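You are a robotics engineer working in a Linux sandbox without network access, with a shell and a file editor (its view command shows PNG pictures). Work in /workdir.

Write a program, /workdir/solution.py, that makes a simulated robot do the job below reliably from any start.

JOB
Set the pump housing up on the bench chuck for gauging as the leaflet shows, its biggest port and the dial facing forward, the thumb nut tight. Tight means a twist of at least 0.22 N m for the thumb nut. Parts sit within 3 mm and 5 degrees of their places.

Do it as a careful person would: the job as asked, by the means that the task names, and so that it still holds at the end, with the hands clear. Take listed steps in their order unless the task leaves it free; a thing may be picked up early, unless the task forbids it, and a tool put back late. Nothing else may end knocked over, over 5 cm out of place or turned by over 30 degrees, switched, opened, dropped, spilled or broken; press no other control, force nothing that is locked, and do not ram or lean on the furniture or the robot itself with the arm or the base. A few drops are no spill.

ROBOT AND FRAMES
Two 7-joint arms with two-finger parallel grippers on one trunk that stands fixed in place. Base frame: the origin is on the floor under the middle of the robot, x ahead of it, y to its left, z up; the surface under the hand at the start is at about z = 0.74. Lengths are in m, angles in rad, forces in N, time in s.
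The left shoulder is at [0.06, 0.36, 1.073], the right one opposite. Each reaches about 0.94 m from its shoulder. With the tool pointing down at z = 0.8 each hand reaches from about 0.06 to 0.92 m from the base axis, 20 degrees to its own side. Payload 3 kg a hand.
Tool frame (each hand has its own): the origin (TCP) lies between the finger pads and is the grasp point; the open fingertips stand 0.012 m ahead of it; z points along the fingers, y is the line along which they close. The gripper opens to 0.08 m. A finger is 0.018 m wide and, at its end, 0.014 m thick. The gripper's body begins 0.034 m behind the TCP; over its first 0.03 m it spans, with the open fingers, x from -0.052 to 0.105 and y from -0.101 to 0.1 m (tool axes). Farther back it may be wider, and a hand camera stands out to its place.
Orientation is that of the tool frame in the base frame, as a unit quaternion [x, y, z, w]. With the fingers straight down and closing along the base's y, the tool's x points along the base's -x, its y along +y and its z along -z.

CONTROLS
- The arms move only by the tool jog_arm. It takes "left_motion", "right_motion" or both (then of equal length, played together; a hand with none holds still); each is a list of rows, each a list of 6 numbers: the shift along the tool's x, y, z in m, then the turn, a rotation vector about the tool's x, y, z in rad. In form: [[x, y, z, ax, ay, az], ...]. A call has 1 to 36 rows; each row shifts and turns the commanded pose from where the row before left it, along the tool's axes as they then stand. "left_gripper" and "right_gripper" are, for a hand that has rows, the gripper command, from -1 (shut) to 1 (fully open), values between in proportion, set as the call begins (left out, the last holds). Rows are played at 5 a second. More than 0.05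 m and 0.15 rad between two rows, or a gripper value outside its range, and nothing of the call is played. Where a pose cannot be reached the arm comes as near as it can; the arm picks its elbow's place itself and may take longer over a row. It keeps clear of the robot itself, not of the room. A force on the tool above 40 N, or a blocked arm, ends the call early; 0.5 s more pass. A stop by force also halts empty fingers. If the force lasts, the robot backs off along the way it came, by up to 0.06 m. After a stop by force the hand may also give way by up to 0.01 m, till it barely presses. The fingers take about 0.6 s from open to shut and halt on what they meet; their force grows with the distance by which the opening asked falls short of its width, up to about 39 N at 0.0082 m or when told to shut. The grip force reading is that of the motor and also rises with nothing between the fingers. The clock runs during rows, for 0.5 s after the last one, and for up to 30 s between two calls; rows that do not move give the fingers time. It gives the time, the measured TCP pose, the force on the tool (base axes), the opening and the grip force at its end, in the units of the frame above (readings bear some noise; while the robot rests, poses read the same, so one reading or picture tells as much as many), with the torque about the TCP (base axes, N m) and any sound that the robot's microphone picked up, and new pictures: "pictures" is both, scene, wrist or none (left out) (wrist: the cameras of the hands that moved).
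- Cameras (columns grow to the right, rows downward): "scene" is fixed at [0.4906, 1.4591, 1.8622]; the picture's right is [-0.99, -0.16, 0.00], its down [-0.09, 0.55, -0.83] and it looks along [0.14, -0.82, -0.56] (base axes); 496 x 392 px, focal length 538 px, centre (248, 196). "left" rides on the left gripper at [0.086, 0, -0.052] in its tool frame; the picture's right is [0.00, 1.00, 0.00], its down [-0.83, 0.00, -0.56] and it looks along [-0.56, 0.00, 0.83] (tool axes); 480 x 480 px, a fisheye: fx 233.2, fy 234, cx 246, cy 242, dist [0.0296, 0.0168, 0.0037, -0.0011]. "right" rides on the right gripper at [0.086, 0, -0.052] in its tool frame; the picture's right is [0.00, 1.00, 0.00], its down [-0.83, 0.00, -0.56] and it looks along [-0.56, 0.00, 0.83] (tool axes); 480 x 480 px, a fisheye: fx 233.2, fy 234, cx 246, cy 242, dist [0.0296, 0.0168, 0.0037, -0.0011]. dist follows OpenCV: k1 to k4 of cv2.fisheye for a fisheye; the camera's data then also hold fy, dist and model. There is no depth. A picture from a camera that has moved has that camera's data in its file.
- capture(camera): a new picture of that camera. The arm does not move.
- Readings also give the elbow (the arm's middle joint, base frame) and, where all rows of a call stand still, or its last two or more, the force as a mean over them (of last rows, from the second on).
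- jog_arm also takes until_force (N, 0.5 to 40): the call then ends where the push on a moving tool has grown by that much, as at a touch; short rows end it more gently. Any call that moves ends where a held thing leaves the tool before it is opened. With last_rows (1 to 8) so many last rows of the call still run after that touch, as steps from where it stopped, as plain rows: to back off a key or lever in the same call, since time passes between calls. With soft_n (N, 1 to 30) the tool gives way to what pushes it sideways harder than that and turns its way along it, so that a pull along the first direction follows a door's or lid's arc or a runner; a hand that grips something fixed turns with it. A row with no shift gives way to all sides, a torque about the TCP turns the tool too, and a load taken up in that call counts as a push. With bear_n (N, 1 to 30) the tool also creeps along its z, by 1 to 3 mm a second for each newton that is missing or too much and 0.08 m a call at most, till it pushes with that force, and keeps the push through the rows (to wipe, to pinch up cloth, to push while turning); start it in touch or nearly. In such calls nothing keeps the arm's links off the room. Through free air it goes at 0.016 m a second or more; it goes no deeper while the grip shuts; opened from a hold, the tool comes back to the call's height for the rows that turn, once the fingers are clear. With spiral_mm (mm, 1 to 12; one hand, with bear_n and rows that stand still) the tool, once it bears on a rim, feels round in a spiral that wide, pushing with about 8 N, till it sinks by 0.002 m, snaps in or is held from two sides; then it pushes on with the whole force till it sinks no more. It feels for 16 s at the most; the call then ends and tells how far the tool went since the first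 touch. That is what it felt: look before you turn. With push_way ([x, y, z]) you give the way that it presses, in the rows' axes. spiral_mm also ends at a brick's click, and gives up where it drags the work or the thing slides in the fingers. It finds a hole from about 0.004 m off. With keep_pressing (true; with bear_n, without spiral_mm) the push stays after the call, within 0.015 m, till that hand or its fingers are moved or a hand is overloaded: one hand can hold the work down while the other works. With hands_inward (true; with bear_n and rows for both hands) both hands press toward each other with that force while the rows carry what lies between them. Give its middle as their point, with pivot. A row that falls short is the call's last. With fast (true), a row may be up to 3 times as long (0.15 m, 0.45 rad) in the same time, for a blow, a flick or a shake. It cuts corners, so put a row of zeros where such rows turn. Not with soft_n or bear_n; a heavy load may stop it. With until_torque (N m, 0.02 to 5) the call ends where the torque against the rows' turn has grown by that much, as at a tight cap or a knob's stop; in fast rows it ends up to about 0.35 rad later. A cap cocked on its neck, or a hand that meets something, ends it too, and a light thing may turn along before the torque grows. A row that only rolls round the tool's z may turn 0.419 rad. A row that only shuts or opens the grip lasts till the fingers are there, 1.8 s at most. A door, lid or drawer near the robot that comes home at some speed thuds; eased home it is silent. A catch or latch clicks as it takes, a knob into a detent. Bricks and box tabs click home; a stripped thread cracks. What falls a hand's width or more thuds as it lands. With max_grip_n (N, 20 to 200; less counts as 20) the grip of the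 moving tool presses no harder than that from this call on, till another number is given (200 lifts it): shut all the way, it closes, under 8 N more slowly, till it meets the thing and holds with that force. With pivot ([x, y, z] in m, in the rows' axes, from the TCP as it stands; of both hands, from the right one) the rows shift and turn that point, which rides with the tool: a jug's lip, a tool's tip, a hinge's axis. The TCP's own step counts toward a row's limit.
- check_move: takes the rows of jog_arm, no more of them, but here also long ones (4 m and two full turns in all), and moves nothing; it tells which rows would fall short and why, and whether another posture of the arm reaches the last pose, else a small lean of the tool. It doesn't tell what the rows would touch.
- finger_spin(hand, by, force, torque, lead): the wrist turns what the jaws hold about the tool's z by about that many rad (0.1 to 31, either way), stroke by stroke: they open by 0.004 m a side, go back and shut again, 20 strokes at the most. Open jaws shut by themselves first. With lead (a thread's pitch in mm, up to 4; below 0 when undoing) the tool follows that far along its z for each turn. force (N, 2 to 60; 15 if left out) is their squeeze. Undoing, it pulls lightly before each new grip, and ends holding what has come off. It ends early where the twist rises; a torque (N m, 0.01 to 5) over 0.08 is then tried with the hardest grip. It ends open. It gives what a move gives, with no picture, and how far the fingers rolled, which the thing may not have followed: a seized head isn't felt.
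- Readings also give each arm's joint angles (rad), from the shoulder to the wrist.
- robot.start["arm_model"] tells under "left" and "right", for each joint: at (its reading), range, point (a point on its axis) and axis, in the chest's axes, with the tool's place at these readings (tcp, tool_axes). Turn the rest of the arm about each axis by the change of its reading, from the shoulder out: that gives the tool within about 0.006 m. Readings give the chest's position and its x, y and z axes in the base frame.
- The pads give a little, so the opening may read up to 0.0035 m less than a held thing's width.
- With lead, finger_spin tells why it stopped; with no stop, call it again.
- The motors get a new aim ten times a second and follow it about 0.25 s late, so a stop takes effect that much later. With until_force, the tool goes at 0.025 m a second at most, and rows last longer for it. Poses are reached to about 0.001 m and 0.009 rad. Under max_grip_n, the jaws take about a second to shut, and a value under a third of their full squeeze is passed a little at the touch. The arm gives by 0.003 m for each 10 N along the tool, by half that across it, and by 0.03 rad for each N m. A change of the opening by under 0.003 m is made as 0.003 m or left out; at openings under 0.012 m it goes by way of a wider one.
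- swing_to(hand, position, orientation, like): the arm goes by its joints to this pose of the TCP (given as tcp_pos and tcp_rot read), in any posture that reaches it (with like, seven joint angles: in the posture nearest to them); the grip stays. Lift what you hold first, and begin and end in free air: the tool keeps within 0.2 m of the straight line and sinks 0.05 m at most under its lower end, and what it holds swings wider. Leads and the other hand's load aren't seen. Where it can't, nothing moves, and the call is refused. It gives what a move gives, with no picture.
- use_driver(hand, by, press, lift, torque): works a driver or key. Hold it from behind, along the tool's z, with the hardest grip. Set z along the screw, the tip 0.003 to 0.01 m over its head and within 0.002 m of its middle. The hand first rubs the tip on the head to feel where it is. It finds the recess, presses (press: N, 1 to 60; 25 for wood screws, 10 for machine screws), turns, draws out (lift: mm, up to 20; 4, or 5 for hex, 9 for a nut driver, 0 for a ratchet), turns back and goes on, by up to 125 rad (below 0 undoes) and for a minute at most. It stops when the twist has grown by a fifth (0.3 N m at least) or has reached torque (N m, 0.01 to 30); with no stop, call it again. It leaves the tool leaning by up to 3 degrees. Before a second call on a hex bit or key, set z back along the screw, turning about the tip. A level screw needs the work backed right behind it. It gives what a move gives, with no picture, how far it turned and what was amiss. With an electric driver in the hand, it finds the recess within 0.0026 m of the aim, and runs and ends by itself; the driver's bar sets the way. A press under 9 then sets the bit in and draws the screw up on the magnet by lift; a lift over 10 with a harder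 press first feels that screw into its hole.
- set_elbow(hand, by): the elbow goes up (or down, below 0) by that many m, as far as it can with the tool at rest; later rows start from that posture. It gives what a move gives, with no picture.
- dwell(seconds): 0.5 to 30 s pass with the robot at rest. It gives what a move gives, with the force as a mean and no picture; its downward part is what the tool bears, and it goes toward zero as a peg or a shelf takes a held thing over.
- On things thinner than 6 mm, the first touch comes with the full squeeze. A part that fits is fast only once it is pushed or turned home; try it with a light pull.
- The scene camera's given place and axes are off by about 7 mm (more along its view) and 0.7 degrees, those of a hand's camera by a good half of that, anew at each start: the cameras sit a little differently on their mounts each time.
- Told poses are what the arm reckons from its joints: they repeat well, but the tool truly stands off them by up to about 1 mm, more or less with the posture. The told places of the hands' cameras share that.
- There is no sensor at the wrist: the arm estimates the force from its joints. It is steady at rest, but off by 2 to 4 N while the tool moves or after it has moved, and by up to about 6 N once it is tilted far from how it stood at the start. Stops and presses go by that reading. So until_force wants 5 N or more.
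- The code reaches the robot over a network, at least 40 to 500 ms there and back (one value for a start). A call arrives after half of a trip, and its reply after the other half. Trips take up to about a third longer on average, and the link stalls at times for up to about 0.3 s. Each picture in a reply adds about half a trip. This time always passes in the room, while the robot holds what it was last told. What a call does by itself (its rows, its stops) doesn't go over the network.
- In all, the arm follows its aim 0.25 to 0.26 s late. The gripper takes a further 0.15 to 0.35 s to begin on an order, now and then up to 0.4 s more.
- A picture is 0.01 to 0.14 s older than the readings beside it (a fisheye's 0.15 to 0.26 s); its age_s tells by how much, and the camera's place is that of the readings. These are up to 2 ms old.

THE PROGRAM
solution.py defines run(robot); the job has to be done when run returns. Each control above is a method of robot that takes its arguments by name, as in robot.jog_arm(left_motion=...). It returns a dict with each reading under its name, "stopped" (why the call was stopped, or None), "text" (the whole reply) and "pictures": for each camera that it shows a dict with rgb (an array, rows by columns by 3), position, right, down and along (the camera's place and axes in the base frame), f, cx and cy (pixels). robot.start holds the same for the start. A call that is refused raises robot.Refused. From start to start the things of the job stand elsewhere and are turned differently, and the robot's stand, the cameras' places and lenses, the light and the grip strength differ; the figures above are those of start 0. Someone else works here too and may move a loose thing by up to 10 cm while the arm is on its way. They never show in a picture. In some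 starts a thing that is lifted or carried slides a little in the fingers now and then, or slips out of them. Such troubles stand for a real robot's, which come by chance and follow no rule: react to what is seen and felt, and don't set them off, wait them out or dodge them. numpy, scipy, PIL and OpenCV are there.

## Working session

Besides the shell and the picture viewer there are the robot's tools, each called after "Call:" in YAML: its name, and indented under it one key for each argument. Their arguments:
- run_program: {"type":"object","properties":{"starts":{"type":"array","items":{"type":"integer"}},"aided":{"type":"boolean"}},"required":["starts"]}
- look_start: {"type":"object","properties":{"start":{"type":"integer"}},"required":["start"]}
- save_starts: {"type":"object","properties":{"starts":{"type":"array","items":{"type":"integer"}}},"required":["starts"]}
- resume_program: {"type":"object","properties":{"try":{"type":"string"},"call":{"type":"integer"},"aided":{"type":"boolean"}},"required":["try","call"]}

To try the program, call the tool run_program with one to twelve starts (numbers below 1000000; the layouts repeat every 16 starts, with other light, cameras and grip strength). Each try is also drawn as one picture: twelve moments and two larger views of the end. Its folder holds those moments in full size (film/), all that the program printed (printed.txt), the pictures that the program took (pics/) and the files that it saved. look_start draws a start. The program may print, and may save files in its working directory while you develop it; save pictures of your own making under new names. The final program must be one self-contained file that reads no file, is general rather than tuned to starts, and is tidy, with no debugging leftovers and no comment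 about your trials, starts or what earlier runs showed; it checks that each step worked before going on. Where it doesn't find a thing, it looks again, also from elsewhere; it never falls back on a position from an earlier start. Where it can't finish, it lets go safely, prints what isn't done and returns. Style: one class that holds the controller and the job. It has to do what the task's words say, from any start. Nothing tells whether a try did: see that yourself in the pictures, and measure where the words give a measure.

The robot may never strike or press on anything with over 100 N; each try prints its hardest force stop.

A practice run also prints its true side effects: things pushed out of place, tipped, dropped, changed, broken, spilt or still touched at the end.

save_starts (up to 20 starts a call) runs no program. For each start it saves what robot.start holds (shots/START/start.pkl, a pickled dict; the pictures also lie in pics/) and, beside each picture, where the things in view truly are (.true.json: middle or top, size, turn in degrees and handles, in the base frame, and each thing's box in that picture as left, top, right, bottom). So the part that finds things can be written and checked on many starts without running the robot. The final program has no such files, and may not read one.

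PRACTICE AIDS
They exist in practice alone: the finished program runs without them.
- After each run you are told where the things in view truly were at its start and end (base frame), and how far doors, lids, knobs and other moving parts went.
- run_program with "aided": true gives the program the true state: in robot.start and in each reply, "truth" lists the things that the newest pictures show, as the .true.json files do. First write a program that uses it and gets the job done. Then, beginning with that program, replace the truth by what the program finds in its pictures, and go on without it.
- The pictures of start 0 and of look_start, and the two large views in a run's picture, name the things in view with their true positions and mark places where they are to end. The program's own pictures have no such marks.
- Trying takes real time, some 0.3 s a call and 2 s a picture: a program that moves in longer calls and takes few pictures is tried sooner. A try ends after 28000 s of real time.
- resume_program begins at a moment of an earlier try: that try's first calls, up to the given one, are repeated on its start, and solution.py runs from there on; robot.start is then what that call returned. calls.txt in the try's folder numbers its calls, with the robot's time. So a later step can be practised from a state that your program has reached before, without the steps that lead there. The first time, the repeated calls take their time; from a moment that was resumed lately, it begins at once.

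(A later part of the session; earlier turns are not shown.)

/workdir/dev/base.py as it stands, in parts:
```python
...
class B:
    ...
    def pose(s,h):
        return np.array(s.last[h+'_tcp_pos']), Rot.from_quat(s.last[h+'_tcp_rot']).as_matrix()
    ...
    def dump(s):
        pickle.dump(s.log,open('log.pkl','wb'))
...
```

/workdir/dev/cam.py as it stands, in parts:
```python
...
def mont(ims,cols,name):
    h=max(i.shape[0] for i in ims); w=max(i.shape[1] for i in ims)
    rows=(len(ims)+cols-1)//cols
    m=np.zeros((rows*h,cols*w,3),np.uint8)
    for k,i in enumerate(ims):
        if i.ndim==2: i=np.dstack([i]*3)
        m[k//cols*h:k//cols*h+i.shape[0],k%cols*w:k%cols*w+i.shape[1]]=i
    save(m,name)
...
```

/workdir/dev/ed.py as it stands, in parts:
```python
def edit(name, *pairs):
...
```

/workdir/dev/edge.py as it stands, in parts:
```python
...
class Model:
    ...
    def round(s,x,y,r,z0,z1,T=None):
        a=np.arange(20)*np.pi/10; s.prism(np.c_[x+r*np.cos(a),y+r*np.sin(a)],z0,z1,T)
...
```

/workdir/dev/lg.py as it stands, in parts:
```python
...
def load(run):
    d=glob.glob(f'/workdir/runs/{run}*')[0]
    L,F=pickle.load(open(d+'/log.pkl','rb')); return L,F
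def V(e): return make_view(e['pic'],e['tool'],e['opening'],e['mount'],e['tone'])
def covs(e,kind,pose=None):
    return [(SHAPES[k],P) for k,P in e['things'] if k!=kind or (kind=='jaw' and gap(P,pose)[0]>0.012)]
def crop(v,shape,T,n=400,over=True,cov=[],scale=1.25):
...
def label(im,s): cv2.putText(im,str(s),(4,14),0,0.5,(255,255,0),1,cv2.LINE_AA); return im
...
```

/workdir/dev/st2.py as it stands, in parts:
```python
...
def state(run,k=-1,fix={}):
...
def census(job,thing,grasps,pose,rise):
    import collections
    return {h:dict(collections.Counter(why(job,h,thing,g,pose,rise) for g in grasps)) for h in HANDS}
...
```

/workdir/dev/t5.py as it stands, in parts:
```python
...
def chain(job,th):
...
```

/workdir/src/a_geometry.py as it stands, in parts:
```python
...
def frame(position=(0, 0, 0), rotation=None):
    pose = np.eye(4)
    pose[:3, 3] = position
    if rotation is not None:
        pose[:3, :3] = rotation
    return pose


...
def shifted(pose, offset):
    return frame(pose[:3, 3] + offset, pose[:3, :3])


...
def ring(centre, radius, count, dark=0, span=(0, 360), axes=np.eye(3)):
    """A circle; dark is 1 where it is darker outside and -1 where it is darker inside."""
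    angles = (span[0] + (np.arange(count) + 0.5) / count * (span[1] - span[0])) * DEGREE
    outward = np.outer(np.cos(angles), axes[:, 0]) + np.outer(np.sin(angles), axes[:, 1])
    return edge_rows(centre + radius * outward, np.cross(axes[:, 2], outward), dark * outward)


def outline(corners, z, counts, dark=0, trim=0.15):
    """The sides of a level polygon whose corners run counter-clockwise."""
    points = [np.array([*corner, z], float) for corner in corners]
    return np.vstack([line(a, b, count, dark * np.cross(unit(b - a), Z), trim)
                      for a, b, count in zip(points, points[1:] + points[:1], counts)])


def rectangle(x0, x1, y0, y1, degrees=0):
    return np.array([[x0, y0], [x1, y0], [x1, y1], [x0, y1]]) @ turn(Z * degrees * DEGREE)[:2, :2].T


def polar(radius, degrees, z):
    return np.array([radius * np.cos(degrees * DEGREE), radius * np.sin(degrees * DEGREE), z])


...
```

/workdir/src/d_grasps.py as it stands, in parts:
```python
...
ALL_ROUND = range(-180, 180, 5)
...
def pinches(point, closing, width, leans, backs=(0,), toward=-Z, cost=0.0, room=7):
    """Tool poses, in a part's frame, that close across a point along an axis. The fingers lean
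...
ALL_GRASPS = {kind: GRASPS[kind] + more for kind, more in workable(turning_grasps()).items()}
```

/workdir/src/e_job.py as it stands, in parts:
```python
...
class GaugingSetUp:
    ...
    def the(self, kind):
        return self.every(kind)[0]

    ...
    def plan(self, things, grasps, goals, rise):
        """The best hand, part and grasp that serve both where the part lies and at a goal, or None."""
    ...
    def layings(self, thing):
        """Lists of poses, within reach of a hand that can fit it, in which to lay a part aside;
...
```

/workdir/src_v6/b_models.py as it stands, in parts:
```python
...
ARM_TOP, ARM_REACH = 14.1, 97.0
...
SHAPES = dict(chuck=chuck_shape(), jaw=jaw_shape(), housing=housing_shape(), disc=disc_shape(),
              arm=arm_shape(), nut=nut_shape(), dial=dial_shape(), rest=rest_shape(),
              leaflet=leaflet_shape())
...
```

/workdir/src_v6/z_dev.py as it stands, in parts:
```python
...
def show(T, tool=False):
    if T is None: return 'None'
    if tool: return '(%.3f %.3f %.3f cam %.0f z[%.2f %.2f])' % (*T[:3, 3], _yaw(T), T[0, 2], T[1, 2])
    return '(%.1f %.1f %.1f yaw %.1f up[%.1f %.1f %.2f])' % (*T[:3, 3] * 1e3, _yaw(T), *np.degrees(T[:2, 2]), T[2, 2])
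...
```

```bash
cd /workdir/dev; cat t5.py t11.py lg.py; export OMP_NUM_THREADS=1; nproc
cat > t24.py <<'E'
from t5 import *
run='040_start221'
L,F=load(run); job=state(run,len(L)-1)
for t in job.things: print(t.kind,t.found,t.seated,t.pose is not None and show(t.pose))
th=job.the('arm')
if not th.found:
    for e in L[::-1]:
        P=[P for k,P in e['things'] if k=='arm']
        if P: th.pose=P[0]; th.found=True; break
pickle.dump(th.pose,open('arm221.pkl','wb'))
print(show(th.pose))
G=ALL_GRASPS['arm']; print(len(G),census(job,th,G,th.pose,30))
for goals in job.layings(th):
    p=job.plan([th],G,goals,20); print(len(goals),show(goals[0]),goals[0][2,:3].round(2),p and p.cost)
print(chain(job,th))
E
python3 t24.py
```

```text
# feasibility of resting states
from st2 import *
def prepared(s,kind,n=0):
    job=job_for(s); job.learn_bench_tone(); job.find_fixtures([job.view_of(h,job.robot.start['pictures'][h]) for h in HANDS]); set_truth(job,s); job.nut_tight=True
    for k in ORDER[:ORDER.index(kind)+n]:
        th=[t for t in job.every(k) if not t.seated][0]; th.pose=job.seats(k)[0]; th.seated=True
    return job
def chain(job,th):
    moved=[]; out=[]; start=th.pose; job.slack=0; others=[t for t in job.every(th.kind) if t is not th and not t.seated]
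    for t in others: t.seated=True; t.hide=True
    for _ in range(9):
        try: p,direct=job.choose(th.kind)
        except RuntimeError:
            th.found=True; out.append('x')
            if out[-4:]==['x']*4: break
            continue
        out.append('%s%.1f'%(p.hand[0],p.cost))
        if direct: out.append('OK'); break
        if p.thing is not th:
            moved.append((p.thing,p.thing.pose)); p.thing.pose=settled(p.thing.kind,p.goal,job.bench); out.append('ASIDE-%s%s'%(p.thing.kind,show(p.thing.pose))); continue
        th.pose=settled(th.kind,p.goal,job.bench); out.append(str(th.pose[2,:3].round(1)).replace(' ','')+('t' if gap(th.pose,p.goal)[1]>0.2 else ''))
    th.pose=start
    for t,P in moved[::-1]: t.pose=P
    for t in others: t.seated=False
    return out
if __name__=='__main__':
  for kind in sys.argv[1:]:
    job=prepared(0,kind); th=job.the(kind); c=transform(th.pose,th.shape.centre)*(1,1,0)
    if kind=='dial': c=np.array([0.68,-0.25,0])
    for up in UPS[kind][1:]:
        for yaw in (10,130):
            th.pose=shifted(lying(kind,up,0.74,[yaw])[0],c); t0=time.time()
            print(kind,np.round(up,1),yaw,' '.join(chain(job,th)),'%.0fs'%(time.time()-t0),flush=True)
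# Monte-Carlo: can a fallen part be recovered?  t11.py kind seed count
from t5 import *
def cases(kind,seed,count):
    rng=np.random.default_rng(seed); jobs={}
    for n in range(count):
        s=int(rng.integers(16))
        if s not in jobs: jobs[s]=prepared(s,kind)
        job=jobs[s]; th=job.the(kind)
        ups=UPS[kind][kind=='dial':]
        up=ups[rng.integers(len(ups))]; yaw=rng.uniform(0,360)
        while True:
            p=np.r_[rng.normal((0.77,-0.17),0.1),0]; P=shifted(lying(kind,up,0.74,[yaw])[0],p)
            if p[0]>0.52 and job.room(transform(P,th.shape.skin)+Z*0.002,job.covers(th))>0.0005: break
        th.pose=P; th.found=True
        yield n,s,job,th,up
if __name__=='__main__':
  kind=sys.argv[1]; bad=0; t00=time.time(); only=eval(sys.argv[4]) if len(sys.argv)>4 else None; fails=[]
  for n,s,job,th,up in cases(kind,int(sys.argv[2]),int(sys.argv[3])):
    if only and n not in only: continue
    P=th.pose; t0=time.time(); out=chain(job,th)
    if out[-1]!='OK' or 'x' in out or only:
        bad+=out[-1]!='OK'; fails+=[n]*(out[-1]!='OK')
        near=sorted((round(distance_to(t.shape,transform(inverse(t.pose)@P,th.shape.skin)).min()*1e3),t.kind) for t in job.things if t is not th and t.found)[:2]
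        print(n,s,np.round(up,1),show(P),'rest',show(job.the('rest').pose),near,' '.join(out),'%.0fs'%(time.time()-t0),flush=True)
  print(n+1,'cases',bad,'bad',fails,'%.0fs'%(time.time()-t00))
from t3 import *
from cam import mont,bright,save
def load(run):
    d=glob.glob(f'/workdir/runs/{run}*')[0]
    L,F=pickle.load(open(d+'/log.pkl','rb')); return L,F
def V(e): return make_view(e['pic'],e['tool'],e['opening'],e['mount'],e['tone'])
def covs(e,kind,pose=None):
    return [(SHAPES[k],P) for k,P in e['things'] if k!=kind or (kind=='jaw' and gap(P,pose)[0]>0.012)]
def crop(v,shape,T,n=400,over=True,cov=[],scale=1.25):
    c=transform(T,shape.centre); eye=v.camera[:3,3]; ax=axes_along(c-eye,v.camera[:3,1])
    half=scale*shape.radius/np.linalg.norm(c-eye); t=((np.arange(n)+.5)/n*2-1)*half
    d=t[None,:,None]*ax[:,0]+t[:,None,None]*ax[:,1]+ax[:,2]
    im=np.ascontiguousarray(bright(np.clip(sample(v.image,project(v,d@v.camera[:3,:3])),0,255)))
    if over:
        e_=transform(inverse(T),eye); P,seen=edge_places(shape,e_),edges_in_sight(shape,e_); W=transform(T,P[seen]); W=W[~covered(v,W,cov)]
        q=(W-eye)@ax; q=(q[:,:2]/q[:,2:]/half+1)*n/2-.5
        for p in q: cv2.circle(im,tuple((p*16).astype(int)),22,(255,0,255) if 'red' not in shape.colours else (0,255,255),-1,cv2.LINE_AA,4)
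    return im
def label(im,s): cv2.putText(im,str(s),(4,14),0,0.5,(255,255,0),1,cv2.LINE_AA); return im
def sheet(run,kind,pick=None,n=330,cols=4,name='a',over=True):
    L,F=load(run); ims=[]
    fs=[f for f in F if f[1]==kind]
    for i,(k,_,T,sc) in enumerate(fs):
        if pick and i not in pick: continue
        ims.append(label(crop(V(L[k]),SHAPES[kind],T,n,over,covs(L[k],kind,T)),f'{i} v{k} {sc:.2f}'))
    mont(ims,cols,name)
if __name__=='__main__':
    sheet(sys.argv[1],sys.argv[2],eval(sys.argv[3]) if len(sys.argv)>3 else None)
1
chuck True False (760 20 739 yaw -0)
leaflet True False (928 231 743 yaw -12)
housing True True (760 20 829 yaw 0)
disc True True (760 20 863 yaw -30)
arm False False False
dial True False (826 -242 824 yaw -5)
rest True False (827 -244 739 yaw -3)
jaw True True (779 -12 813 yaw 120)
jaw True True (778 52 813 yaw -120)
jaw True True (723 20 813 yaw 0)
nut True False (665 -198 739 yaw 0)
(749 -237 763 yaw 94)
805 {'left': {'reach': 310, 'up': 463, 'body': 4, 'finger': 28}, 'right': {'body': 208, 'roll': 52, 'ok': 27, 'up': 463, 'finger': 37, 'reach': 18}}
36 (680 -380 739 yaw 0) [0. 0. 1.] 0.7372138304146802
72 (673 -428 752 yaw 90) [0. 1. 0.] None
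['r1.7', 'OK']
```

```bash
cd /workdir/dev; export OMP_NUM_THREADS=1
cat > t24.py <<'E'
from t5 import *
run='040_start221'
L,F=load(run); job=state(run,len(L)-1)
th=job.the('arm'); th.found=True
for up in (Y,-Y):
  x=polar(1,93.8,0); z=polar(1,3.8,0); R=np.array([x,np.cross(z,x),z]).T
th.pose=frame((0.7569,-0.2208,0.7524),R)
pickle.dump(th.pose,open('arm221.pkl','wb'))
print(show(th.pose))
G=ALL_GRASPS['arm']; print(len(G),census(job,th,G,th.pose,30))
for goals in job.layings(th):
    p=job.plan([th],G,goals,20); print(len(goals),show(goals[0]),goals[0][2,:3].round(2),p and p.cost)
print(chain(job,th))
E
python3 t24.py; time python3 t11.py arm 1 40
```

```text
(757 -221 752 yaw 94)
805 {'left': {'up': 684, 'reach': 111, 'finger': 10}, 'right': {'up': 684, 'roll': 15, 'finger': 52, 'body': 32, 'ok': 2, 'reach': 20}}
36 (680 -380 739 yaw 0) [0. 0. 1.] None
36 (687 -380 754 yaw 0) [1. 0. 0.] None
36 (673 -428 752 yaw 90) [0. 1. 0.] 1.1511475812623801
['x', 'x', 'x', 'x']
0 7 [0. 1. 0.] (839 -169 753 yaw 72) rest (839 -254 740 yaw -34) [(12, 'chuck'), (21, 'rest')] x x x x 1s
4 14 [0. 0. 1.] (899 -69 740 yaw 94) rest (831 -306 740 yaw 22) [(34, 'chuck'), (55, 'leaflet')] x x x x 1s
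7 5 [0. 1. 0.] (806 -260 753 yaw 60) rest (857 -300 740 yaw 7) [(3, 'rest'), (37, 'dial')] x x x x 12s
8 13 [0. 1. 0.] (793 -340 753 yaw 112) rest (827 -243 740 yaw -4) [(9, 'rest'), (39, 'dial')] x x x x 16s
13 14 [0. 0. 1.] (845 -145 740 yaw 174) rest (831 -306 740 yaw 22) [(10, 'chuck'), (65, 'jaw')] x x r2.9 [0.0.1.] r0.9 OK 2s
16 2 [0. 1. 0.] (843 -166 753 yaw -156) rest (802 -303 740 yaw -19) [(38, 'chuck'), (45, 'rest')] x x x r5.4 ASIDE-dial(781 -471 751 yaw 0) r6.2 [1.0.0.] r3.2 [0.0.1.] r0.8 OK 8s
18 12 [0. 1. 0.] (810 -168 753 yaw -9) rest (846 -292 740 yaw 17) [(45, 'rest'), (56, 'chuck')] x x x x 7s
21 14 [0. 0. 1.] (771 -241 740 yaw -85) rest (831 -306 740 yaw 22) [(2, 'rest'), (21, 'nut')] x r2.1 OK 1s
34 6 [0. 1. 0.] (818 -437 753 yaw 4) rest (825 -288 740 yaw 16) [(86, 'nut'), (104, 'rest')] x x x x 9s
35 12 [0. 0. 1.] (881 -153 740 yaw 80) rest (846 -292 740 yaw 17) [(27, 'chuck'), (45, 'leaflet')] x x x x 1s
36 10 [1. 0. 0.] (947 28 755 yaw 0) rest (824 -165 740 yaw 14) [(12, 'leaflet'), (96, 'chuck')] x x x x 1s
38 8 [0. 0. 1.] (737 -164 740 yaw -13) rest (810 -248 740 yaw 35) [(4, 'rest'), (39, 'chuck')] x x x r6.4 [0.0.1.] r0.8 OK 7s
40 cases 8 bad [0, 4, 7, 8, 18, 34, 35, 36] 169s
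real	2m51.853s
user	2m51.476s
sys	0m0.785s
```

```bash
cd /workdir/dev; export OMP_NUM_THREADS=1
cat > t25.py <<'E'
from lg import *
L,F=load('040_start221'); P=pickle.load(open('arm221.pkl','rb')); P=shifted(P,Y*-0.0085)
ims=[]
for k in range(len(L)-8,len(L)):
    v=V(L[k]); ims.append(label(crop(v,SHAPES['arm'],P,330,k%2==0 or k>len(L)-3,covs(L[k],'arm')),k))
mont(ims,4,'a')
E
python3 t25.py; cat cam.py | head -30; cat ../src/c_vision.py
```

```text
import numpy as np, json, pickle, cv2
from PIL import Image
class Cam:
    def __init__(s, d):
        s.d=d
        s.p=np.array(d['position'],float)
        R=np.array([d['right'],d['down'],d['along']],float).T
        u,_,v=np.linalg.svd(R); s.R=u@v
        s.fx=d['f']; s.fy=d.get('fy',d['f']); s.cx=d['cx']; s.cy=d['cy']
        s.k=d.get('dist'); s.fish=d.get('model')=='fisheye'
        s.rgb=d.get('rgb')
    def proj(s,P):
        q=(np.asarray(P,float)-s.p)@s.R
        if not s.fish:
            return np.stack([s.cx+s.fx*q[...,0]/q[...,2], s.cy+s.fy*q[...,1]/q[...,2]],-1)
        r=np.hypot(q[...,0],q[...,1])+1e-12
        t=np.arctan2(r,q[...,2]); t2=t*t; k=s.k
        td=t*(1+t2*(k[0]+t2*(k[1]+t2*(k[2]+t2*k[3]))))
        return np.stack([s.cx+s.fx*td*q[...,0]/r, s.cy+s.fy*td*q[...,1]/r],-1)
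    def ray(s,uv):
        uv=np.asarray(uv,float)
        x=(uv[...,0]-s.cx)/s.fx; y=(uv[...,1]-s.cy)/s.fy
        if not s.fish:
            d=np.stack([x,y,np.ones_like(x)],-1)
        else:
            td=np.hypot(x,y)+1e-12; t=td.copy(); k=s.k
            for _ in range(12):
                t2=t*t
                f=t*(1+t2*(k[0]+t2*(k[1]+t2*(k[2]+t2*k[3]))))-td
                g=1+t2*(3*k[0]+t2*(5*k[1]+t2*(7*k[2]+t2*9*k[3])))
# ---------------------------------------------------------------- seeing

MOUNT = frame((0.086, 0, -0.052), axes_along(turn(Y * -34.2 * DEGREE) @ Z, -X))
# Log ratios of red and of blue to green, less those of the bench.
HUES = dict(bench=(0, 0), grey=(0.32, 0.19), red=(1.3, -0.05), blue=(-0.4, 0.7), yellow=(0.62, -0.25))
ROUGH = ((9, 3.0), (6, 2.0))
FINE = ((4, 1.5), (3, 0.8), (2.5, 0.5), (2, 0.5))
WINDOW = 10


def project(view, points):
    """The pixels of points that are given in the camera's frame."""
    off_axis = np.hypot(points[..., 0], points[..., 1]) + 1e-12
    angle = np.arctan2(off_axis, points[..., 2])
    scale = angle * np.polyval(view.lens, angle ** 2) / off_axis
    return view.middle + view.focal * points[..., :2] * scale[..., None]


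def sight_lines(view, pixels):
    """The directions, in the base frame, in which pixels look."""
    flat = (pixels - view.middle) / view.focal
    bent = np.linalg.norm(flat, axis=-1, keepdims=True) + 1e-12
    angle = bent
    for _ in range(8):
        angle = bent / np.polyval(view.lens, angle ** 2)
    return np.concatenate([np.sin(angle) * flat / bent, np.cos(angle)], -1) @ view.camera[:3, :3].T


def at_height(view, directions, height):
    eye = view.camera[:3, 3]
    return eye + directions * ((height - eye[2]) / np.minimum(directions[..., 2], -1e-3))[..., None]


def in_picture(view, pixels):
    return ((np.linalg.norm(pixels - view.middle, axis=-1) < 1.1 * view.focal[0])
            & (pixels > 5).all(-1) & (pixels < np.array(view.image.shape[1::-1]) - 6).all(-1))


def sample(image, pixels):
    pixels = pixels.astype(np.float32)
    return cv2.remap(image, pixels[..., 0], pixels[..., 1], cv2.INTER_CUBIC, borderMode=cv2.BORDER_REPLICATE)


def tones(image):
    """Per pixel: the log ratios of red and of blue to green, and the log of green."""
    logs = np.log(cv2.GaussianBlur(image, (0, 0), 0.7) + 4)
    return np.dstack([logs[..., 0] - logs[..., 1], logs[..., 2] - logs[..., 1], logs[..., 1]])


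def colour_mask(view, colours):
    if not view.masks:
        relative = tones(view.image) - view.bench_tone
        nearest = np.argmin([((relative[..., :2] - hue) ** 2).sum(-1) for hue in HUES.values()], 0)
        view.masks = {name: nearest == index for index, name in enumerate(HUES)}
        view.masks['black'] = view.masks['grey'] & (relative[..., 2] < -0.2)
    return np.any([view.masks[colour] for colour in colours], 0)


def bench_outline(views, height):
    """The sides of the bench top, from where the pictures show its colour."""
    points = np.stack(np.meshgrid(np.arange(0.2, 1.2, 0.01), np.arange(-0.9, 0.9, 0.01), height), -1)[:, :, 0]
    votes = np.zeros(points.shape[:2])
    for view in views:
        pixels = project(view, transform(inverse(view.camera), points))
        seen = in_picture(view, pixels)
        columns, rows = pixels[seen].astype(int).T
        votes[seen] += colour_mask(view, ['bench'])[rows, columns]
    plain = cv2.morphologyEx((votes > 1).astype(np.uint8), cv2.MORPH_OPEN, np.ones((5, 5)))
    patches = cv2.connectedComponents(plain)[1]
    return ConvexHull(points[patches == np.bincount(patches[patches > 0]).argmax()][:, :2]).equations


def edge_places(shape, eye):
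    """Where the edge points lie for an eye in the shape's frame."""
    places, along, radius = shape.edges[:, :3], shape.edges[:, 3:6], shape.edges[:, 9:]
    toward = eye - places
    toward -= along * (toward * along).sum(-1, keepdims=True)
    share = np.minimum(np.abs(radius) / (np.linalg.norm(toward, axis=-1, keepdims=True) + 1e-9), 0.99)
    toward = unit(toward)
    return places + np.abs(radius) * share * toward + radius * np.sqrt(1 - share ** 2) * np.cross(along, toward)


def edges_in_sight(shape, eye):
    return ~screened(shape, edge_places(shape, eye), eye, -0.3 * MM)


def edges_roughly_in_sight(shape, eye):
    direction = tuple(np.round(unit(eye - shape.centre) * 8))
    if direction not in shape.sights:
        shape.sights[direction] = edges_in_sight(shape, shape.centre + unit(direction) * (0.2 + shape.radius))
    return shape.sights[direction]


def covered(view, points, covers):
    """Which points are hidden by the hand or by the covers, a list of shapes with their poses."""
    hidden = np.zeros(len(points), bool)
    for shape, pose in view.hand_parts + covers:
        back = inverse(pose)
        hidden |= screened(shape, transform(back, points), transform(back, view.camera[:3, 3]), 0.8 * MM)
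    return hidden


def find_edges(view, shape, pose, covers, reach):
    """Looks across each visible edge point, up to reach pixels away, for the picture's edge."""
    relative = inverse(view.camera) @ pose
    eye = inverse(relative)[:3, 3]
    places, seen = edge_places(shape, eye), edges_in_sight(shape, eye)
    facing = seen.sum()
    pixels = project(view, transform(relative, places))
    seen &= in_picture(view, pixels)
    seen[seen] = ~covered(view, transform(pose, places[seen]), covers)
    if seen.sum() < 8:
        return None
    places, pixels, edges = places[seen], pixels[seen], shape.edges[seen]
    along, dark = (project(view, transform(relative, places + 1e-4 * edges[:, k:k + 3])) - pixels for k in (3, 6))
    along = unit(along)
    across = along[:, ::-1] * (-1, 1)
    sense = np.sign((dark * across).sum(1).round(9))[:, None]
    steps = np.arange(-reach - 1, reach + 1.01, 0.5)
    strips = [sample(view.image, pixels[:, None] + steps[:, None] * across[:, None] + side * along[:, None])
              for side in (-1, 0, 1)]
    profile = sum(strips) / 3
    slope = profile[:, 2:] - profile[:, :-2]
    brightness = profile.mean((1, 2))[:, None] + 15
    strength = np.sqrt((slope ** 2).mean(2)) / brightness * (slope.sum(2) * sense <= 0)
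    skew = np.sqrt(((strips[2] - strips[0])[:, 1:-1] ** 2).mean(2)) / 2 / brightness
    steps = steps[1:-1]
    peaks = (strength[:, 1:-1] >= strength[:, :-2]) & (strength[:, 1:-1] > strength[:, 2:])
    merit = peaks * strength[:, 1:-1] * np.exp(-(steps[1:-1] / reach) ** 2)
    rows, best = np.arange(len(places)), merit.argmax(1) + 1
    before, peak, after = (strength[rows, best + k] for k in (-1, 0, 1))
    found = merit.max(1) > 0
    offset = found * (steps[best] + 0.25 * (before - after) / np.minimum(before - 2 * peak + after, -1e-9))
    weight = found * np.clip((peak - 0.015) / 0.05, 0, 1) * np.clip(2 - 2.5 * skew[rows, best] / (peak + 1e-9), 0, 1)
    return SimpleNamespace(places=places, across=across, goal=(pixels * across).sum(1) + offset,
                           weight=weight, agreement=weight * np.exp(-0.5 * (offset / 0.8) ** 2),
                           share=seen.sum() / facing)


def adjust(views, shape, arrange, spread, covers, rounds):
    """Finds the numbers for which the shape's edges best meet those in the pictures.

    arrange(numbers) gives the cameras' poses and the shape's; spread is how far each number
    is expected to be from zero.
    """
    numbers = np.zeros(len(spread))
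    stiffness = np.diag((1.2 / np.asarray(spread)) ** 2)
    for reach, tolerance in rounds:
        cameras, pose = arrange(numbers)
        for view, camera in zip(views, cameras):
            view.camera = camera
        matches = [find_edges(view, shape, pose, covers, reach) for view in views]
        if not any(matches):
            break

        def misses(trial):
            cameras, pose = arrange(trial)
            return np.concatenate([
                (project(view, transform(inverse(camera) @ pose, match.places)) * match.across).sum(1) - match.goal
                for view, camera, match in zip(views, cameras, matches) if match])

        weight = np.concatenate([match.weight for match in matches if match])
        miss = misses(numbers)
        slopes = np.column_stack([(misses(numbers + 1e-6 * one) - miss) / 1e-6 for one in np.eye(len(numbers))])
        step = np.zeros(len(numbers))
        for _ in range(6):
            trust = weight / (1 + ((miss + slopes @ step) / tolerance) ** 2)
            step = -np.linalg.solve(slopes.T @ (slopes * trust[:, None]) + stiffness,
                                    slopes.T @ (trust * miss) + stiffness @ numbers)
        numbers = numbers + step
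    return numbers


def fit(views, shape, pose, spread, covers, rounds=FINE, pivot=None):
    """The pose, near the given one, that suits the pictures; spread is in mm and degrees."""
    if pivot is None:
        pivot = frame(transform(pose, shape.centre))
    local = inverse(pivot) @ pose
    cameras = [view.camera for view in views]
    numbers = adjust(views, shape, lambda step: (cameras, pivot @ twist(step) @ local),
                     np.multiply(spread, (MM, MM, MM, DEGREE, DEGREE, DEGREE)), covers, rounds)
    return pivot @ twist(numbers) @ local


def bare_pixels(view, shape, pose, covers):
    """The pixels of points spread over the shape that nothing hides, and their share of all."""
    points = transform(pose, shape.skin[::1 + len(shape.skin) // 200])
    pixels = project(view, transform(inverse(view.camera), points))
    bare = in_picture(view, pixels) & ~covered(view, points, covers)
    return pixels[bare].round().astype(int), bare.mean()


def apparent_size(view, shape, pose):
    return shape.radius * view.focal[0] / np.linalg.norm(transform(pose, shape.centre) - view.camera[:3, 3])


def exposure(view, shape, pose, covers):
    """From 0 to 1, how well a picture would show the shape at this pose."""
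    return bare_pixels(view, shape, pose, covers)[1] * np.tanh(apparent_size(view, shape, pose) / 16)


def likeness(view, shape, pose, covers):
    """From 0 to 1, how well the picture bears out edges and colour of the shape at this pose."""
    match = find_edges(view, shape, pose, covers, 2)
    if match is None:
        return 0.0
    edges = match.agreement.mean() * min(1, match.share / 0.5)
    columns, rows = bare_pixels(view, shape, pose, covers)[0].T
    return edges * min(1, colour_mask(view, shape.colours)[rows, columns].sum() / max(len(rows), 1) / 0.38)


def shows_through(view, shape, pose, behind, covers):
    """Whether the picture shows edges of a thing behind that the shape would hide at this pose."""
    match = find_edges(view, behind.shape, behind.pose, covers, 2)
    if match is None:
        return False
    back = inverse(pose)
    hidden = screened(shape, transform(back @ behind.pose, match.places), transform(back, view.camera[:3, 3]), -2 * MM)
    return hidden.sum() > 4 and match.agreement[hidden].mean() > 0.6


def turned_to_stem(views, pose, covers):
    """The dial's pose, turned about the axis of its face to where the pictures show its stem."""
    def support(pose):
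        matches = [find_edges(view, STEM, pose, covers, 2) for view in views]
        return sum(match.agreement.sum() for match in matches if match)

    return max((pose @ twist((0, 0, 0, angle * DEGREE, 0, 0)) for angle in range(-180, 180, 2)), key=support)


def distinct(shape, entries, count):
    """The best of some scored poses, without those that are much like a better one."""
    chosen = []
    for score, pose in sorted(entries, key=lambda entry: -entry[0])[:20 * count]:
        if all(np.max(np.divide(gap(pose, other), (0.3 * shape.radius, 0.3))) > 1 for _, other in chosen):
            chosen.append((score, pose))
    return chosen[:count]


def edge_layers(view, axes, step, half):
    """A small plain picture round a sight line, as 8 layers of edges by their direction and 16
    more that also tell which side is darker."""
    fine = int(np.ceil(step * view.focal[0] / 1.5))
    size = 2 * half + 1
    ticks = ((np.arange(size * fine) + 0.5) / fine - 0.5 - half) * step
    directions = ticks[None, :, None] * axes[:, 0] + ticks[:, None, None] * axes[:, 1] + axes[:, 2]
    patch = sample(view.image, project(view, directions @ view.camera[:3, :3]))
    patch = cv2.resize(patch, (size, size), interpolation=cv2.INTER_AREA)
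    right, down = (cv2.Sobel(patch, cv2.CV_32F, k, 1 - k) / 8 for k in (1, 0))
    whole = np.sqrt((right ** 2 + down ** 2).mean(2)) + 1e-6
    firm = np.clip((whole / (cv2.blur(patch.mean(2), (7, 7)) + 15) - 0.015) / 0.05, 0, 1)
    firm *= whole / cv2.dilate(whole, np.ones((3, 3)))
    layers = np.zeros((25, size, size), np.float32)
    for k in range(8):
        slope = right * np.float32(np.cos(k * np.pi / 8)) + down * np.float32(np.sin(k * np.pi / 8))
        layers[k] = firm * (np.sqrt((slope ** 2).mean(2)) / whole) ** 8
        layers[k + 8] = layers[k] * (slope.sum(2) < 0)
        layers[k + 16] = layers[k] - layers[k + 8]
    return np.array([(layer + cv2.dilate(layer, np.ones((3, 3)))) / 2 for layer in layers])


def scan(view, shape, stances, seed):
    """Slides each stance, a pose of the shape at its height, over the picture round a point;
    gives the best score of each and where the shape's centre then lies."""
    eye = view.camera[:3, 3]
    axes = axes_along(seed - eye, (0.6, 0.8, 0))
    step = shape.radius / 24 / np.linalg.norm(seed - eye)
    span = 32
    windows = sliding_window_view(edge_layers(view, axes, step, span + WINDOW), (2 * WINDOW + 1,) * 2, (1, 2))
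    rotations = stances[:, :3, :3]
    heights = (rotations @ shape.centre + stances[:, :3, 3])[:, 2]
    origins = at_height(view, np.tile(axes[:, 2], (len(stances), 1)), heights) - rotations @ shape.centre
    eyes = (eye - origins)[:, None] @ rotations
    places, seen = edge_places(shape, eyes), np.array([edges_roughly_in_sight(shape, one[0]) for one in eyes])

    def flatten(points):
        local = (points @ rotations.transpose(0, 2, 1) + (origins - eye)[:, None]) @ axes
        return local[..., :2] / np.maximum(local[..., 2:], 1e-3) / step

    pixels = flatten(places)
    along, dark = (flatten(places + 1e-4 * shape.edges[:, k:k + 3]) - pixels for k in (3, 6))
    across = along[..., ::-1] * (-1, 1)
    sense = np.sign((dark * across).sum(-1).round(12))
    layer = np.round(np.arctan2(across[..., 1], across[..., 0]) * 8 / np.pi).astype(int)
    layer = np.where(sense == 0, layer % 8, 8 + (layer + 8 * (sense < 0)) % 16)
    seen &= (np.abs(pixels) < span).all(-1)
    pixels = np.clip(pixels.round().astype(int) + span, 0, 2 * span)
    scores = np.array([windows[k[ok], at[ok, 1], at[ok, 0]].sum(0).ravel() / (ok.sum() + 10)
                       for k, at, ok in zip(layer, pixels, seen)])
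    down, right = (np.array(np.divmod(scores.argmax(1), 2 * WINDOW + 1)) - WINDOW) * step
    return scores.max(1), at_height(view, np.column_stack([right, down, np.ones(len(right))]) @ axes.T, heights)


def search(view, shape, stances, around, within, covers, spread, tries=10):
    """The poses of the shape that the picture suggests near a place, the likeliest first."""
    stances = np.array(stances)
    height = np.median([transform(stance, shape.centre)[2] for stance in stances])
    mask = cv2.erode(colour_mask(view, shape.colours).astype(np.uint8), np.ones((2, 2)))
    pixels = np.argwhere(mask[::2, ::2])[:, ::-1] * 2.0
    points = at_height(view, sight_lines(view, pixels[in_picture(view, pixels)]), height)
    points = points[np.linalg.norm(points[:, :2] - around[:2], axis=1) < within]
    points = points[::1 + len(points) // 6000]
    points = points[~covered(view, points, covers)]
    cell = shape.radius * WINDOW / 15
    cells, counts = np.unique(np.round(points[:, :2] / cell), axis=0, return_counts=True)
    guesses = []

    def best_guesses(seeds, count):
        for seed in seeds:
            scores, centres = scan(view, shape, stances, seed)
            guesses.extend((scores[k], frame(centres[k] - stances[k, :3, :3] @ shape.centre, stances[k, :3, :3]))
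                           for k in np.argsort(-scores)[:12])
        return [pose for _, pose in distinct(shape, guesses, count)]

    leads = best_guesses([np.array([x, y, height]) for x, y in cells[counts > 1] * cell], tries // 2)
    found = []
    for pose in best_guesses([transform(lead, shape.centre) for lead in leads], tries):
        reach = int(np.clip(apparent_size(view, shape, pose) / 8, 4, 16))
        pose = fit([view], shape, pose, spread, covers, ((reach, reach / 3),) * 2 + FINE)
        found.append((likeness(view, shape, pose, covers), pose))
    return distinct(shape, found, tries)


def make_view(picture, tool, opening, mount, bench_tone):
    return SimpleNamespace(
        image=cv2.GaussianBlur(picture['rgb'].astype(np.float32), (0, 0), 0.6), masks={}, tool=tool,
        camera=tool @ mount, focal=np.array([picture['f'], picture['fy']]), bench_tone=bench_tone,
        middle=np.array([picture['cx'], picture['cy']], float), lens=[*picture['dist'][::-1], 1],
        hand_parts=[(GRIPPER, tool), (finger_shape(round(opening)), tool)])
```

```bash
cd /workdir/dev; grep -n "def mont" -A8 cam.py; grep -n "def save" -A3 cam.py
```

```text
58:def mont(ims,cols,name):
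59-    h=max(i.shape[0] for i in ims); w=max(i.shape[1] for i in ims)
60-    rows=(len(ims)+cols-1)//cols
61-    m=np.zeros((rows*h,cols*w,3),np.uint8)
62-    for k,i in enumerate(ims):
63-        if i.ndim==2: i=np.dstack([i]*3)
64-        m[k//cols*h:k//cols*h+i.shape[0],k%cols*w:k%cols*w+i.shape[1]]=i
65-    save(m,name)
66-def persp(c,P,size,n=500,gain=None):
53:def save(a,name): Image.fromarray(a).save('/workdir/pics/'+name+'.png')
54-import glob
55-def pics(run,h=''):
56-    d=glob.glob(f'/workdir/runs/{run:03d}_*')[0]
```

View /workdir/pics/a.png

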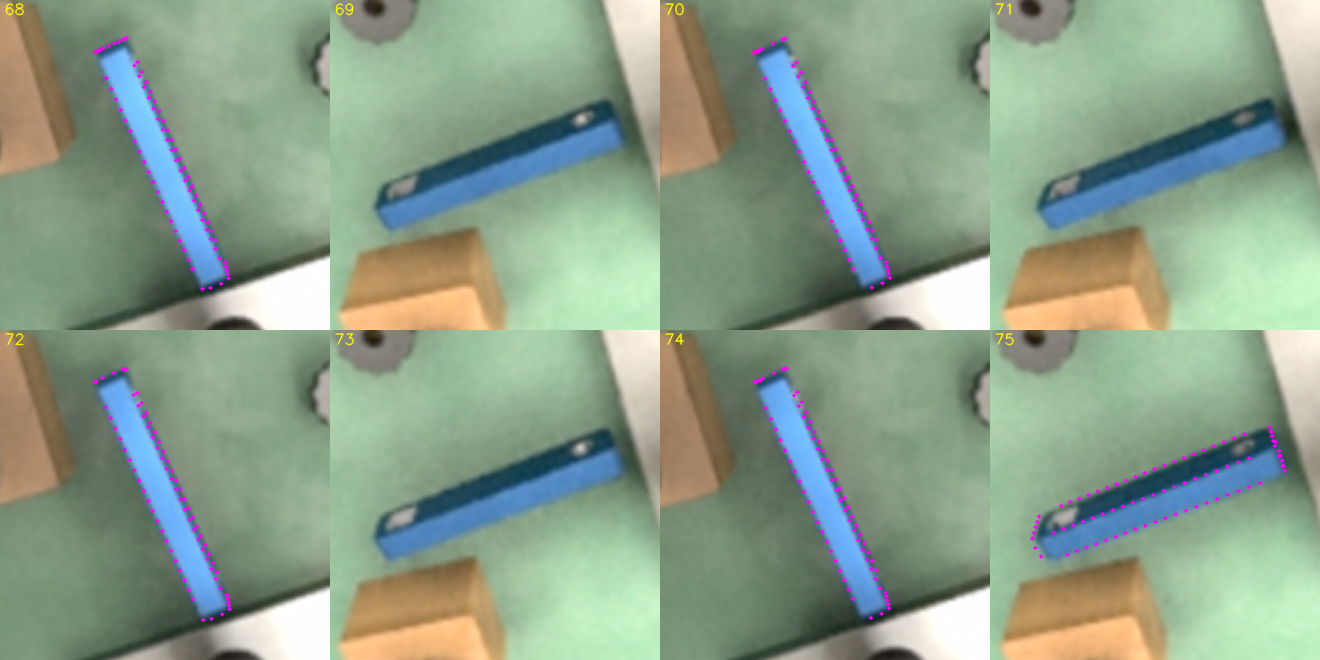

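```bash
cd /workdir/dev; export OMP_NUM_THREADS=1; cat ed.py; cat ../src/a_geometry.py | sed -n 60,179p; cp -r ../src ../src_v7
```

```text
def edit(name, *pairs):
    p=f'/workdir/src/{name}.py'; s=open(p).read()
    for old,new in zip(pairs[::2],pairs[1::2]):
        if isinstance(old,tuple):
            assert s.count(old[0])==1,(old[0],s.count(old[0])); i=s.index(old[0]); j=s.index(old[1],i); s=s[:i]+new+s[j:]
        else:
            assert s.count(old)==1,(old,s.count(old)); s=s.replace(old,new)
    open(p,'w').write(s)

def level(x, y, z, degrees=0):
    return frame((x, y, z), turn(Z * degrees * DEGREE))


def axes_along(z, y):
    """The rotation whose z is as given and whose y is as near to the given one as can be."""
    z = unit(z)
    x = unit(np.cross(y, z))
    return np.column_stack([x, np.cross(z, x), z])


def swing(start, end):
    """The shortest turn that takes one direction to another, as a rotation vector."""
    axis = np.cross(start, end)
    return unit(axis) * np.arctan2(np.linalg.norm(axis), start @ end)


def gap(first, second):
    """The distance and the angle between two poses."""
    return (np.linalg.norm(first[:3, 3] - second[:3, 3]),
            np.linalg.norm(turn_vector(first[:3, :3].T @ second[:3, :3])))


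# ---------------------------------------------------------------- shapes (drawn in mm)
# An edge point is a row: place, direction, the way to its darker side (or zeros), and the
# signed radius of the rod whose outline it stands for (or zero).

def edge_rows(places, directions, dark=0.0, radius=0.0):
    ones = np.ones_like(places)
    return np.hstack([places * MM, directions * ones, dark * ones, radius * MM * ones[:, :1]])


def line(start, end, count, dark=0.0, trim=0.15, radius=0.0):
    start, end = np.array(start, float), np.array(end, float)
    places = start + np.linspace(trim, 1 - trim, count)[:, None] * (end - start)
    return edge_rows(places, unit(end - start), dark, radius)


def rod(start, end, radius, count):
    return np.vstack([line(start, end, count, trim=0, radius=side * radius) for side in (1, -1)])


def ring(centre, radius, count, dark=0, span=(0, 360), axes=np.eye(3)):
    """A circle; dark is 1 where it is darker outside and -1 where it is darker inside."""
    angles = (span[0] + (np.arange(count) + 0.5) / count * (span[1] - span[0])) * DEGREE
    outward = np.outer(np.cos(angles), axes[:, 0]) + np.outer(np.sin(angles), axes[:, 1])
    return edge_rows(centre + radius * outward, np.cross(axes[:, 2], outward), dark * outward)


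def outline(corners, z, counts, dark=0, trim=0.15):
    """The sides of a level polygon whose corners run counter-clockwise."""
    points = [np.array([*corner, z], float) for corner in corners]
    return np.vstack([line(a, b, count, dark * np.cross(unit(b - a), Z), trim)
                      for a, b, count in zip(points, points[1:] + points[:1], counts)])


def rectangle(x0, x1, y0, y1, degrees=0):
    return np.array([[x0, y0], [x1, y0], [x1, y1], [x0, y1]]) @ turn(Z * degrees * DEGREE)[:2, :2].T


def polar(radius, degrees, z):
    return np.array([radius * np.cos(degrees * DEGREE), radius * np.sin(degrees * DEGREE), z])


def prism(corners, low, high):
    return np.array([[*corner, z] for corner in corners for z in (low, high)], float)


def box(x0, x1, y0, y1, low, high):
    return prism(rectangle(x0, x1, y0, y1), low, high)


def cylinder(start, end, radius, sides=12):
    axes = axes_along(np.subtract(end, start), (0.3, 0.9, 0.1))
    rim = np.array([axes @ polar(radius, 360 * k / sides, 0) for k in range(sides)])
    return np.vstack([rim + start, rim + end])


def skin_points(hull, spacing):
    points = []
    for corners in hull.points[hull.simplices]:
        count = int(2 * np.linalg.norm(corners - corners[[1, 2, 0]], axis=1).max() / spacing) + 1
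        a, b = np.tril_indices(count + 1)
        points.append(np.column_stack([count - a, a - b, b]) @ corners / count)
    points = np.vstack(points)
    kept = np.unique(np.round(points / spacing), axis=0, return_index=True)[1]
    return np.vstack([hull.points[hull.vertices], points[kept]])


def make_shape(solids, edges=(), colours=(), spacing=8):
    """A body made of convex solids, each given by its corners, with the edges that it shows."""
    hulls = [ConvexHull(corners * MM) for corners in solids]
    planes = [np.unique(hull.equations.round(6) + 0.0, axis=0) for hull in hulls]
    corners = np.vstack(solids) * MM
    centre = (corners.min(0) + corners.max(0)) / 2
    return SimpleNamespace(
        planes=np.vstack(planes), starts=np.cumsum([0] + [len(group) for group in planes[:-1]]),
        skin=np.vstack([skin_points(hull, spacing * MM) for hull in hulls]),
        edges=np.vstack(edges) if len(edges) else None, colours=colours, centre=centre, sights={},
        radius=np.linalg.norm(corners - centre, axis=1).max())


def distance_to(shape, points):
    """A lower bound on how far points, in the shape's frame, are from it."""
    heights = points @ shape.planes[:, :3].T + shape.planes[:, 3]
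    return np.maximum.reduceat(heights, shape.starts, axis=-1).min(-1)


def screened(shape, points, eye, grow):
    """Which points, in the shape's frame, it hides from the eye if it is so much thicker."""
    normals = shape.planes[:, :3].T
    height = points @ normals + (shape.planes[:, 3] - grow)
    slope = (eye - points) @ normals
    crossing = -height / np.where(np.abs(slope) < 1e-12, 1e-12, slope)
    enters = np.maximum.reduceat(np.where(slope < 0, crossing, 0), shape.starts, axis=-1)
    leaves = np.minimum.reduceat(np.where(slope < 0, 1, crossing), shape.starts, axis=-1)
    return (np.maximum(enters, 0) < np.minimum(leaves, 1)).any(-1)
```

```bash
cd /workdir/dev; export OMP_NUM_THREADS=1
python3 - <<'E'
from ed import edit
edit('b_models','''    edges += [outline(rectangle(-7.55, 7.55, -7.55, 7.55), ARM_TOP, (8,) * 4, 1),
              ring((ARM_REACH, 0, ARM_TOP), 4.0, 12)]
''','''    for z in (0, ARM_TOP):
        edges += [outline(rectangle(-7.55, 7.55, -7.55, 7.55), z, (8,) * 4, 1), ring((ARM_REACH, 0, z), 4.0, 12)]
''')
edit('d_grasps','arm=[Z, Y, X],','arm=[Z, Y, X, -X],',
'''def uprightness(pose):
    """1 for a part that stands upright, 0 for one on its side and -1 for one upside down."""
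    return round(pose[2, 2])
''','''def uprightness(kind, pose):
    """1 for a part that stands upright, 0 for one on its side and -1 for one upside down.
    The gauge arm gets from its edge onto its face by way of its end, which counts as a half."""
    return round(pose[2, 2]) + 0.5 * (kind == 'arm') * abs(round(pose[2, 0]))
''',
'''    for x in (0, 48, 96):
        grasps['arm'] += pinches((x, 0, 7), Y, 25.8, ALL_ROUND[::2], (3, 7.5, 10))
        grasps['arm'] += pinches((x, 0, 7), Z, ARM_TOP, ALL_ROUND[::2], (3, 6), toward=X)
''','''    for x in (-5, 22, 48, 74, 101):
        grasps['arm'] += pinches((x, 0, 7), Y, 25.8, ALL_ROUND[::2], (3, 7.5, 10), room=5)
        grasps['arm'] += pinches((x, 0, 7), Z, ARM_TOP, ALL_ROUND[::2], (3, 8, 13), toward=X, room=5)
''')
edit('e_job','if uprightness(goals[0]) > uprightness(thing.pose))','if uprightness(thing.kind, goals[0]) > uprightness(thing.kind, thing.pose))',
'if onward or uprightness(plan.goal) > uprightness(start):','if onward or uprightness(thing.kind, plan.goal) > uprightness(thing.kind, start):')
E
cat build.py; cat base.py | head -30; python3 build.py; python3 t24.py; time python3 t11.py arm 1 40 "[0,7,8,16,18,34,36]"
```

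```text
import sys,glob,re
parts=sorted(glob.glob('/workdir/src/[a-y]_*.py'))
s=''.join(open(p).read() for p in parts)
if 'final' in sys.argv: s=''.join(l for l in s.splitlines(True) if not l.rstrip().endswith('# DEV'))
else: s+=open('/workdir/src/z_dev.py').read()
for p in sys.argv[1:]:
    if p.endswith('.py'): s+=open(p).read()
open('/workdir/solution.py','w').write(s); compile(s,'solution','exec'); print(len(s.splitlines()),'lines')
import numpy as np, pickle
from scipy.spatial.transform import Rotation as Rot
CAM_P=np.array([0.086,0,-0.052])
CAM_R=np.array([[0,1,0],[-0.827,0,-0.5622],[-0.5622,0,0.827]]).T
DOWN=np.diag([-1.,1,-1])
def Rz(a): return Rot.from_rotvec([0,0,a]).as_matrix()
def Ry(a): return Rot.from_rotvec([0,a,0]).as_matrix()
def Rx(a): return Rot.from_rotvec([a,0,0]).as_matrix()
class B:
    def __init__(s,robot):
        s.r=robot; s.last=robot.start; s.n=0
    def pose(s,h):
        return np.array(s.last[h+'_tcp_pos']), Rot.from_quat(s.last[h+'_tcp_rot']).as_matrix()
    def rows(s,p0,R0,p,R,step=0.04,ang=0.13,nmin=1):
        rv=Rot.from_matrix(R0.T@R).as_rotvec()
        n=max(nmin,int(np.ceil(np.linalg.norm(p-p0)/step)),int(np.ceil(np.linalg.norm(rv)/ang)))
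        out=[]
        for i in range(n):
            Ri=R0@Rot.from_rotvec(rv*i/n).as_matrix()
            out.append(list(map(float,Ri.T@(p-p0)/n))+list(map(float,rv/n)))
        return out
    def jog(s,h,rows,grip=None,**kw):
        a={h+'_motion':rows}
        if grip is not None: a[h+'_gripper']=grip
        s.last=s.r.jog_arm(**a,**kw); return s.last
    def move(s,h,p,R=None,grip=None,step=0.04,ang=0.13,nmin=1,settle=0,**kw):
        p0,R0=s.pose(h); p=np.array(p,float)
        if R is None: R=R0
        rows=s.rows(p0,R0,p,R,step,ang,nmin)+[[0]*6]*settle
        for i in range(0,len(rows),36):
1841 lines
(757 -221 752 yaw 94)
1478 {'left': {'up': 1172, 'reach': 282, 'finger': 24}, 'right': {'up': 1172, 'roll': 40, 'finger': 152, 'body': 61, 'ok': 11, 'reach': 42}}
36 (680 -380 739 yaw 0) [0. 0. 1.] None
72 (687 -380 754 yaw 0) [1. 0. 0.] 3.572302927782576
36 (673 -428 752 yaw 90) [0. 1. 0.] 1.151081258268792
['r10.0', '[-1.0.0.]', 'r6.4', 'OK']
0 7 [1. 0. 0.] (810 -302 755 yaw 0) rest (839 -254 740 yaw -34) [(9, 'rest'), (17, 'dial')] r7.0 [0.0.1.] r1.0 OK 1s
7 13 [0. 1. 0.] (793 -340 753 yaw 112) rest (827 -243 740 yaw -4) [(9, 'rest'), (39, 'dial')] r8.9 [-1.0.0.] r6.3 OK 5s
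8 3 [1. 0. 0.] (675 -173 755 yaw 0) rest (814 -297 740 yaw 26) [(63, 'chuck'), (93, 'nut')] r2.7 [0.0.1.] r1.0 OK 1s
16 0 [1. 0. 0.] (799 -173 755 yaw 0) rest (803 -271 740 yaw 9) [(43, 'rest'), (50, 'dial')] r2.2 [1.0.0.] r2.9 [0.0.1.] r1.0 OK 3s
18 12 [0. 1. 0.] (810 -168 753 yaw -9) rest (846 -292 740 yaw 17) [(45, 'rest'), (56, 'chuck')] r3.9 [0.1.0.] r7.1 [-1.0.0.] r5.0 OK 6s
34 9 [-1. -0. -0.] (654 -113 851 yaw 0) rest (855 -260 740 yaw 21) [(9, 'chuck'), (69, 'housing')] l5.7 [0.1.0.] r8.9 [1.0.0.] r6.8 [0.0.1.] r0.8 OK 10s
36 7 [-1. -0. -0.] (693 -168 851 yaw 0) rest (839 -254 740 yaw -34) [(44, 'chuck'), (97, 'housing')] l5.3 [0.1.0.] r8.9 [1.0.0.] r7.0 [0.0.1.] r0.9 OK 11s
40 cases 0 bad [] 94s
real	1m36.803s
user	1m36.762s
sys	0m0.724s
```

```bash
cd /workdir/dev; export OMP_NUM_THREADS=1; python3 mkres.py 040_start221 -1 "a=job.the('arm'); a.pose=pickle.load(open('arm221.pkl','rb')); a.found=False; a.fallen=True"; tail -2 ../runs/040_start221/calls.txt
```

```text
1852 lines
[('housing', True, True), ('disc', True, True), ('arm', False, False), ('jaw', True, True), ('jaw', True, True), ('jaw', True, True)]
209 576.0 s capture
210 588.5 s jog_arm
```

Call:
resume_program:
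  try: "040_start221"
  call: 210

```text
start 221: the program ran to its end; ended at 1304 s after 252 calls; force stops 0; side effects: none; picture: runs/041_start221/film.png
truly, at the start (base frame, m): top jaw middle [0.601, 0.142, 0.754], turned -105.0 degrees; top jaw middle [0.662, 0.134, 0.754], turned -79.0 degrees; top jaw middle [0.744, 0.14, 0.754], turned -95.0 degrees; pump housing middle [0.747, 0.359, 0.784], turned -69.0 degrees; setting disc middle [0.612, -0.055, 0.775], turned -92.0 degrees; gauge arm middle [0.746, -0.19, 0.747], turned -85.0 degrees; dial gauge middle [0.826, -0.243, 0.802], turned -94.0 degrees; thumb nut middle [0.665, -0.198, 0.754], turned -80.0 degrees
truly, at the end (base frame, m): top jaw middle [0.775, 0.046, 0.827], turned 60.0 degrees; top jaw middle [0.775, -0.006, 0.827], turned -60.0 degrees; top jaw middle [0.73, 0.02, 0.827], turned -180.0 degrees; pump housing middle [0.758, 0.02, 0.874], turned -102.0 degrees; setting disc middle [0.76, 0.021, 0.899], turned 148.0 degrees; gauge arm middle [0.76, -0.029, 0.972], turned -90.0 degrees; dial gauge middle [0.76, 0.02, 0.991], turned -90.0 degrees; thumb nut middle [0.76, -0.077, 0.993], turned 68.0 degrees
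Setback: the thumb nut slipped out of the fingers.
Setback: the thumb nut slipped out of the fingers.
Setback: the thumb nut slipped out of the fingers.
The set-up is complete.
real s 1514 cpu 59 views 80
```

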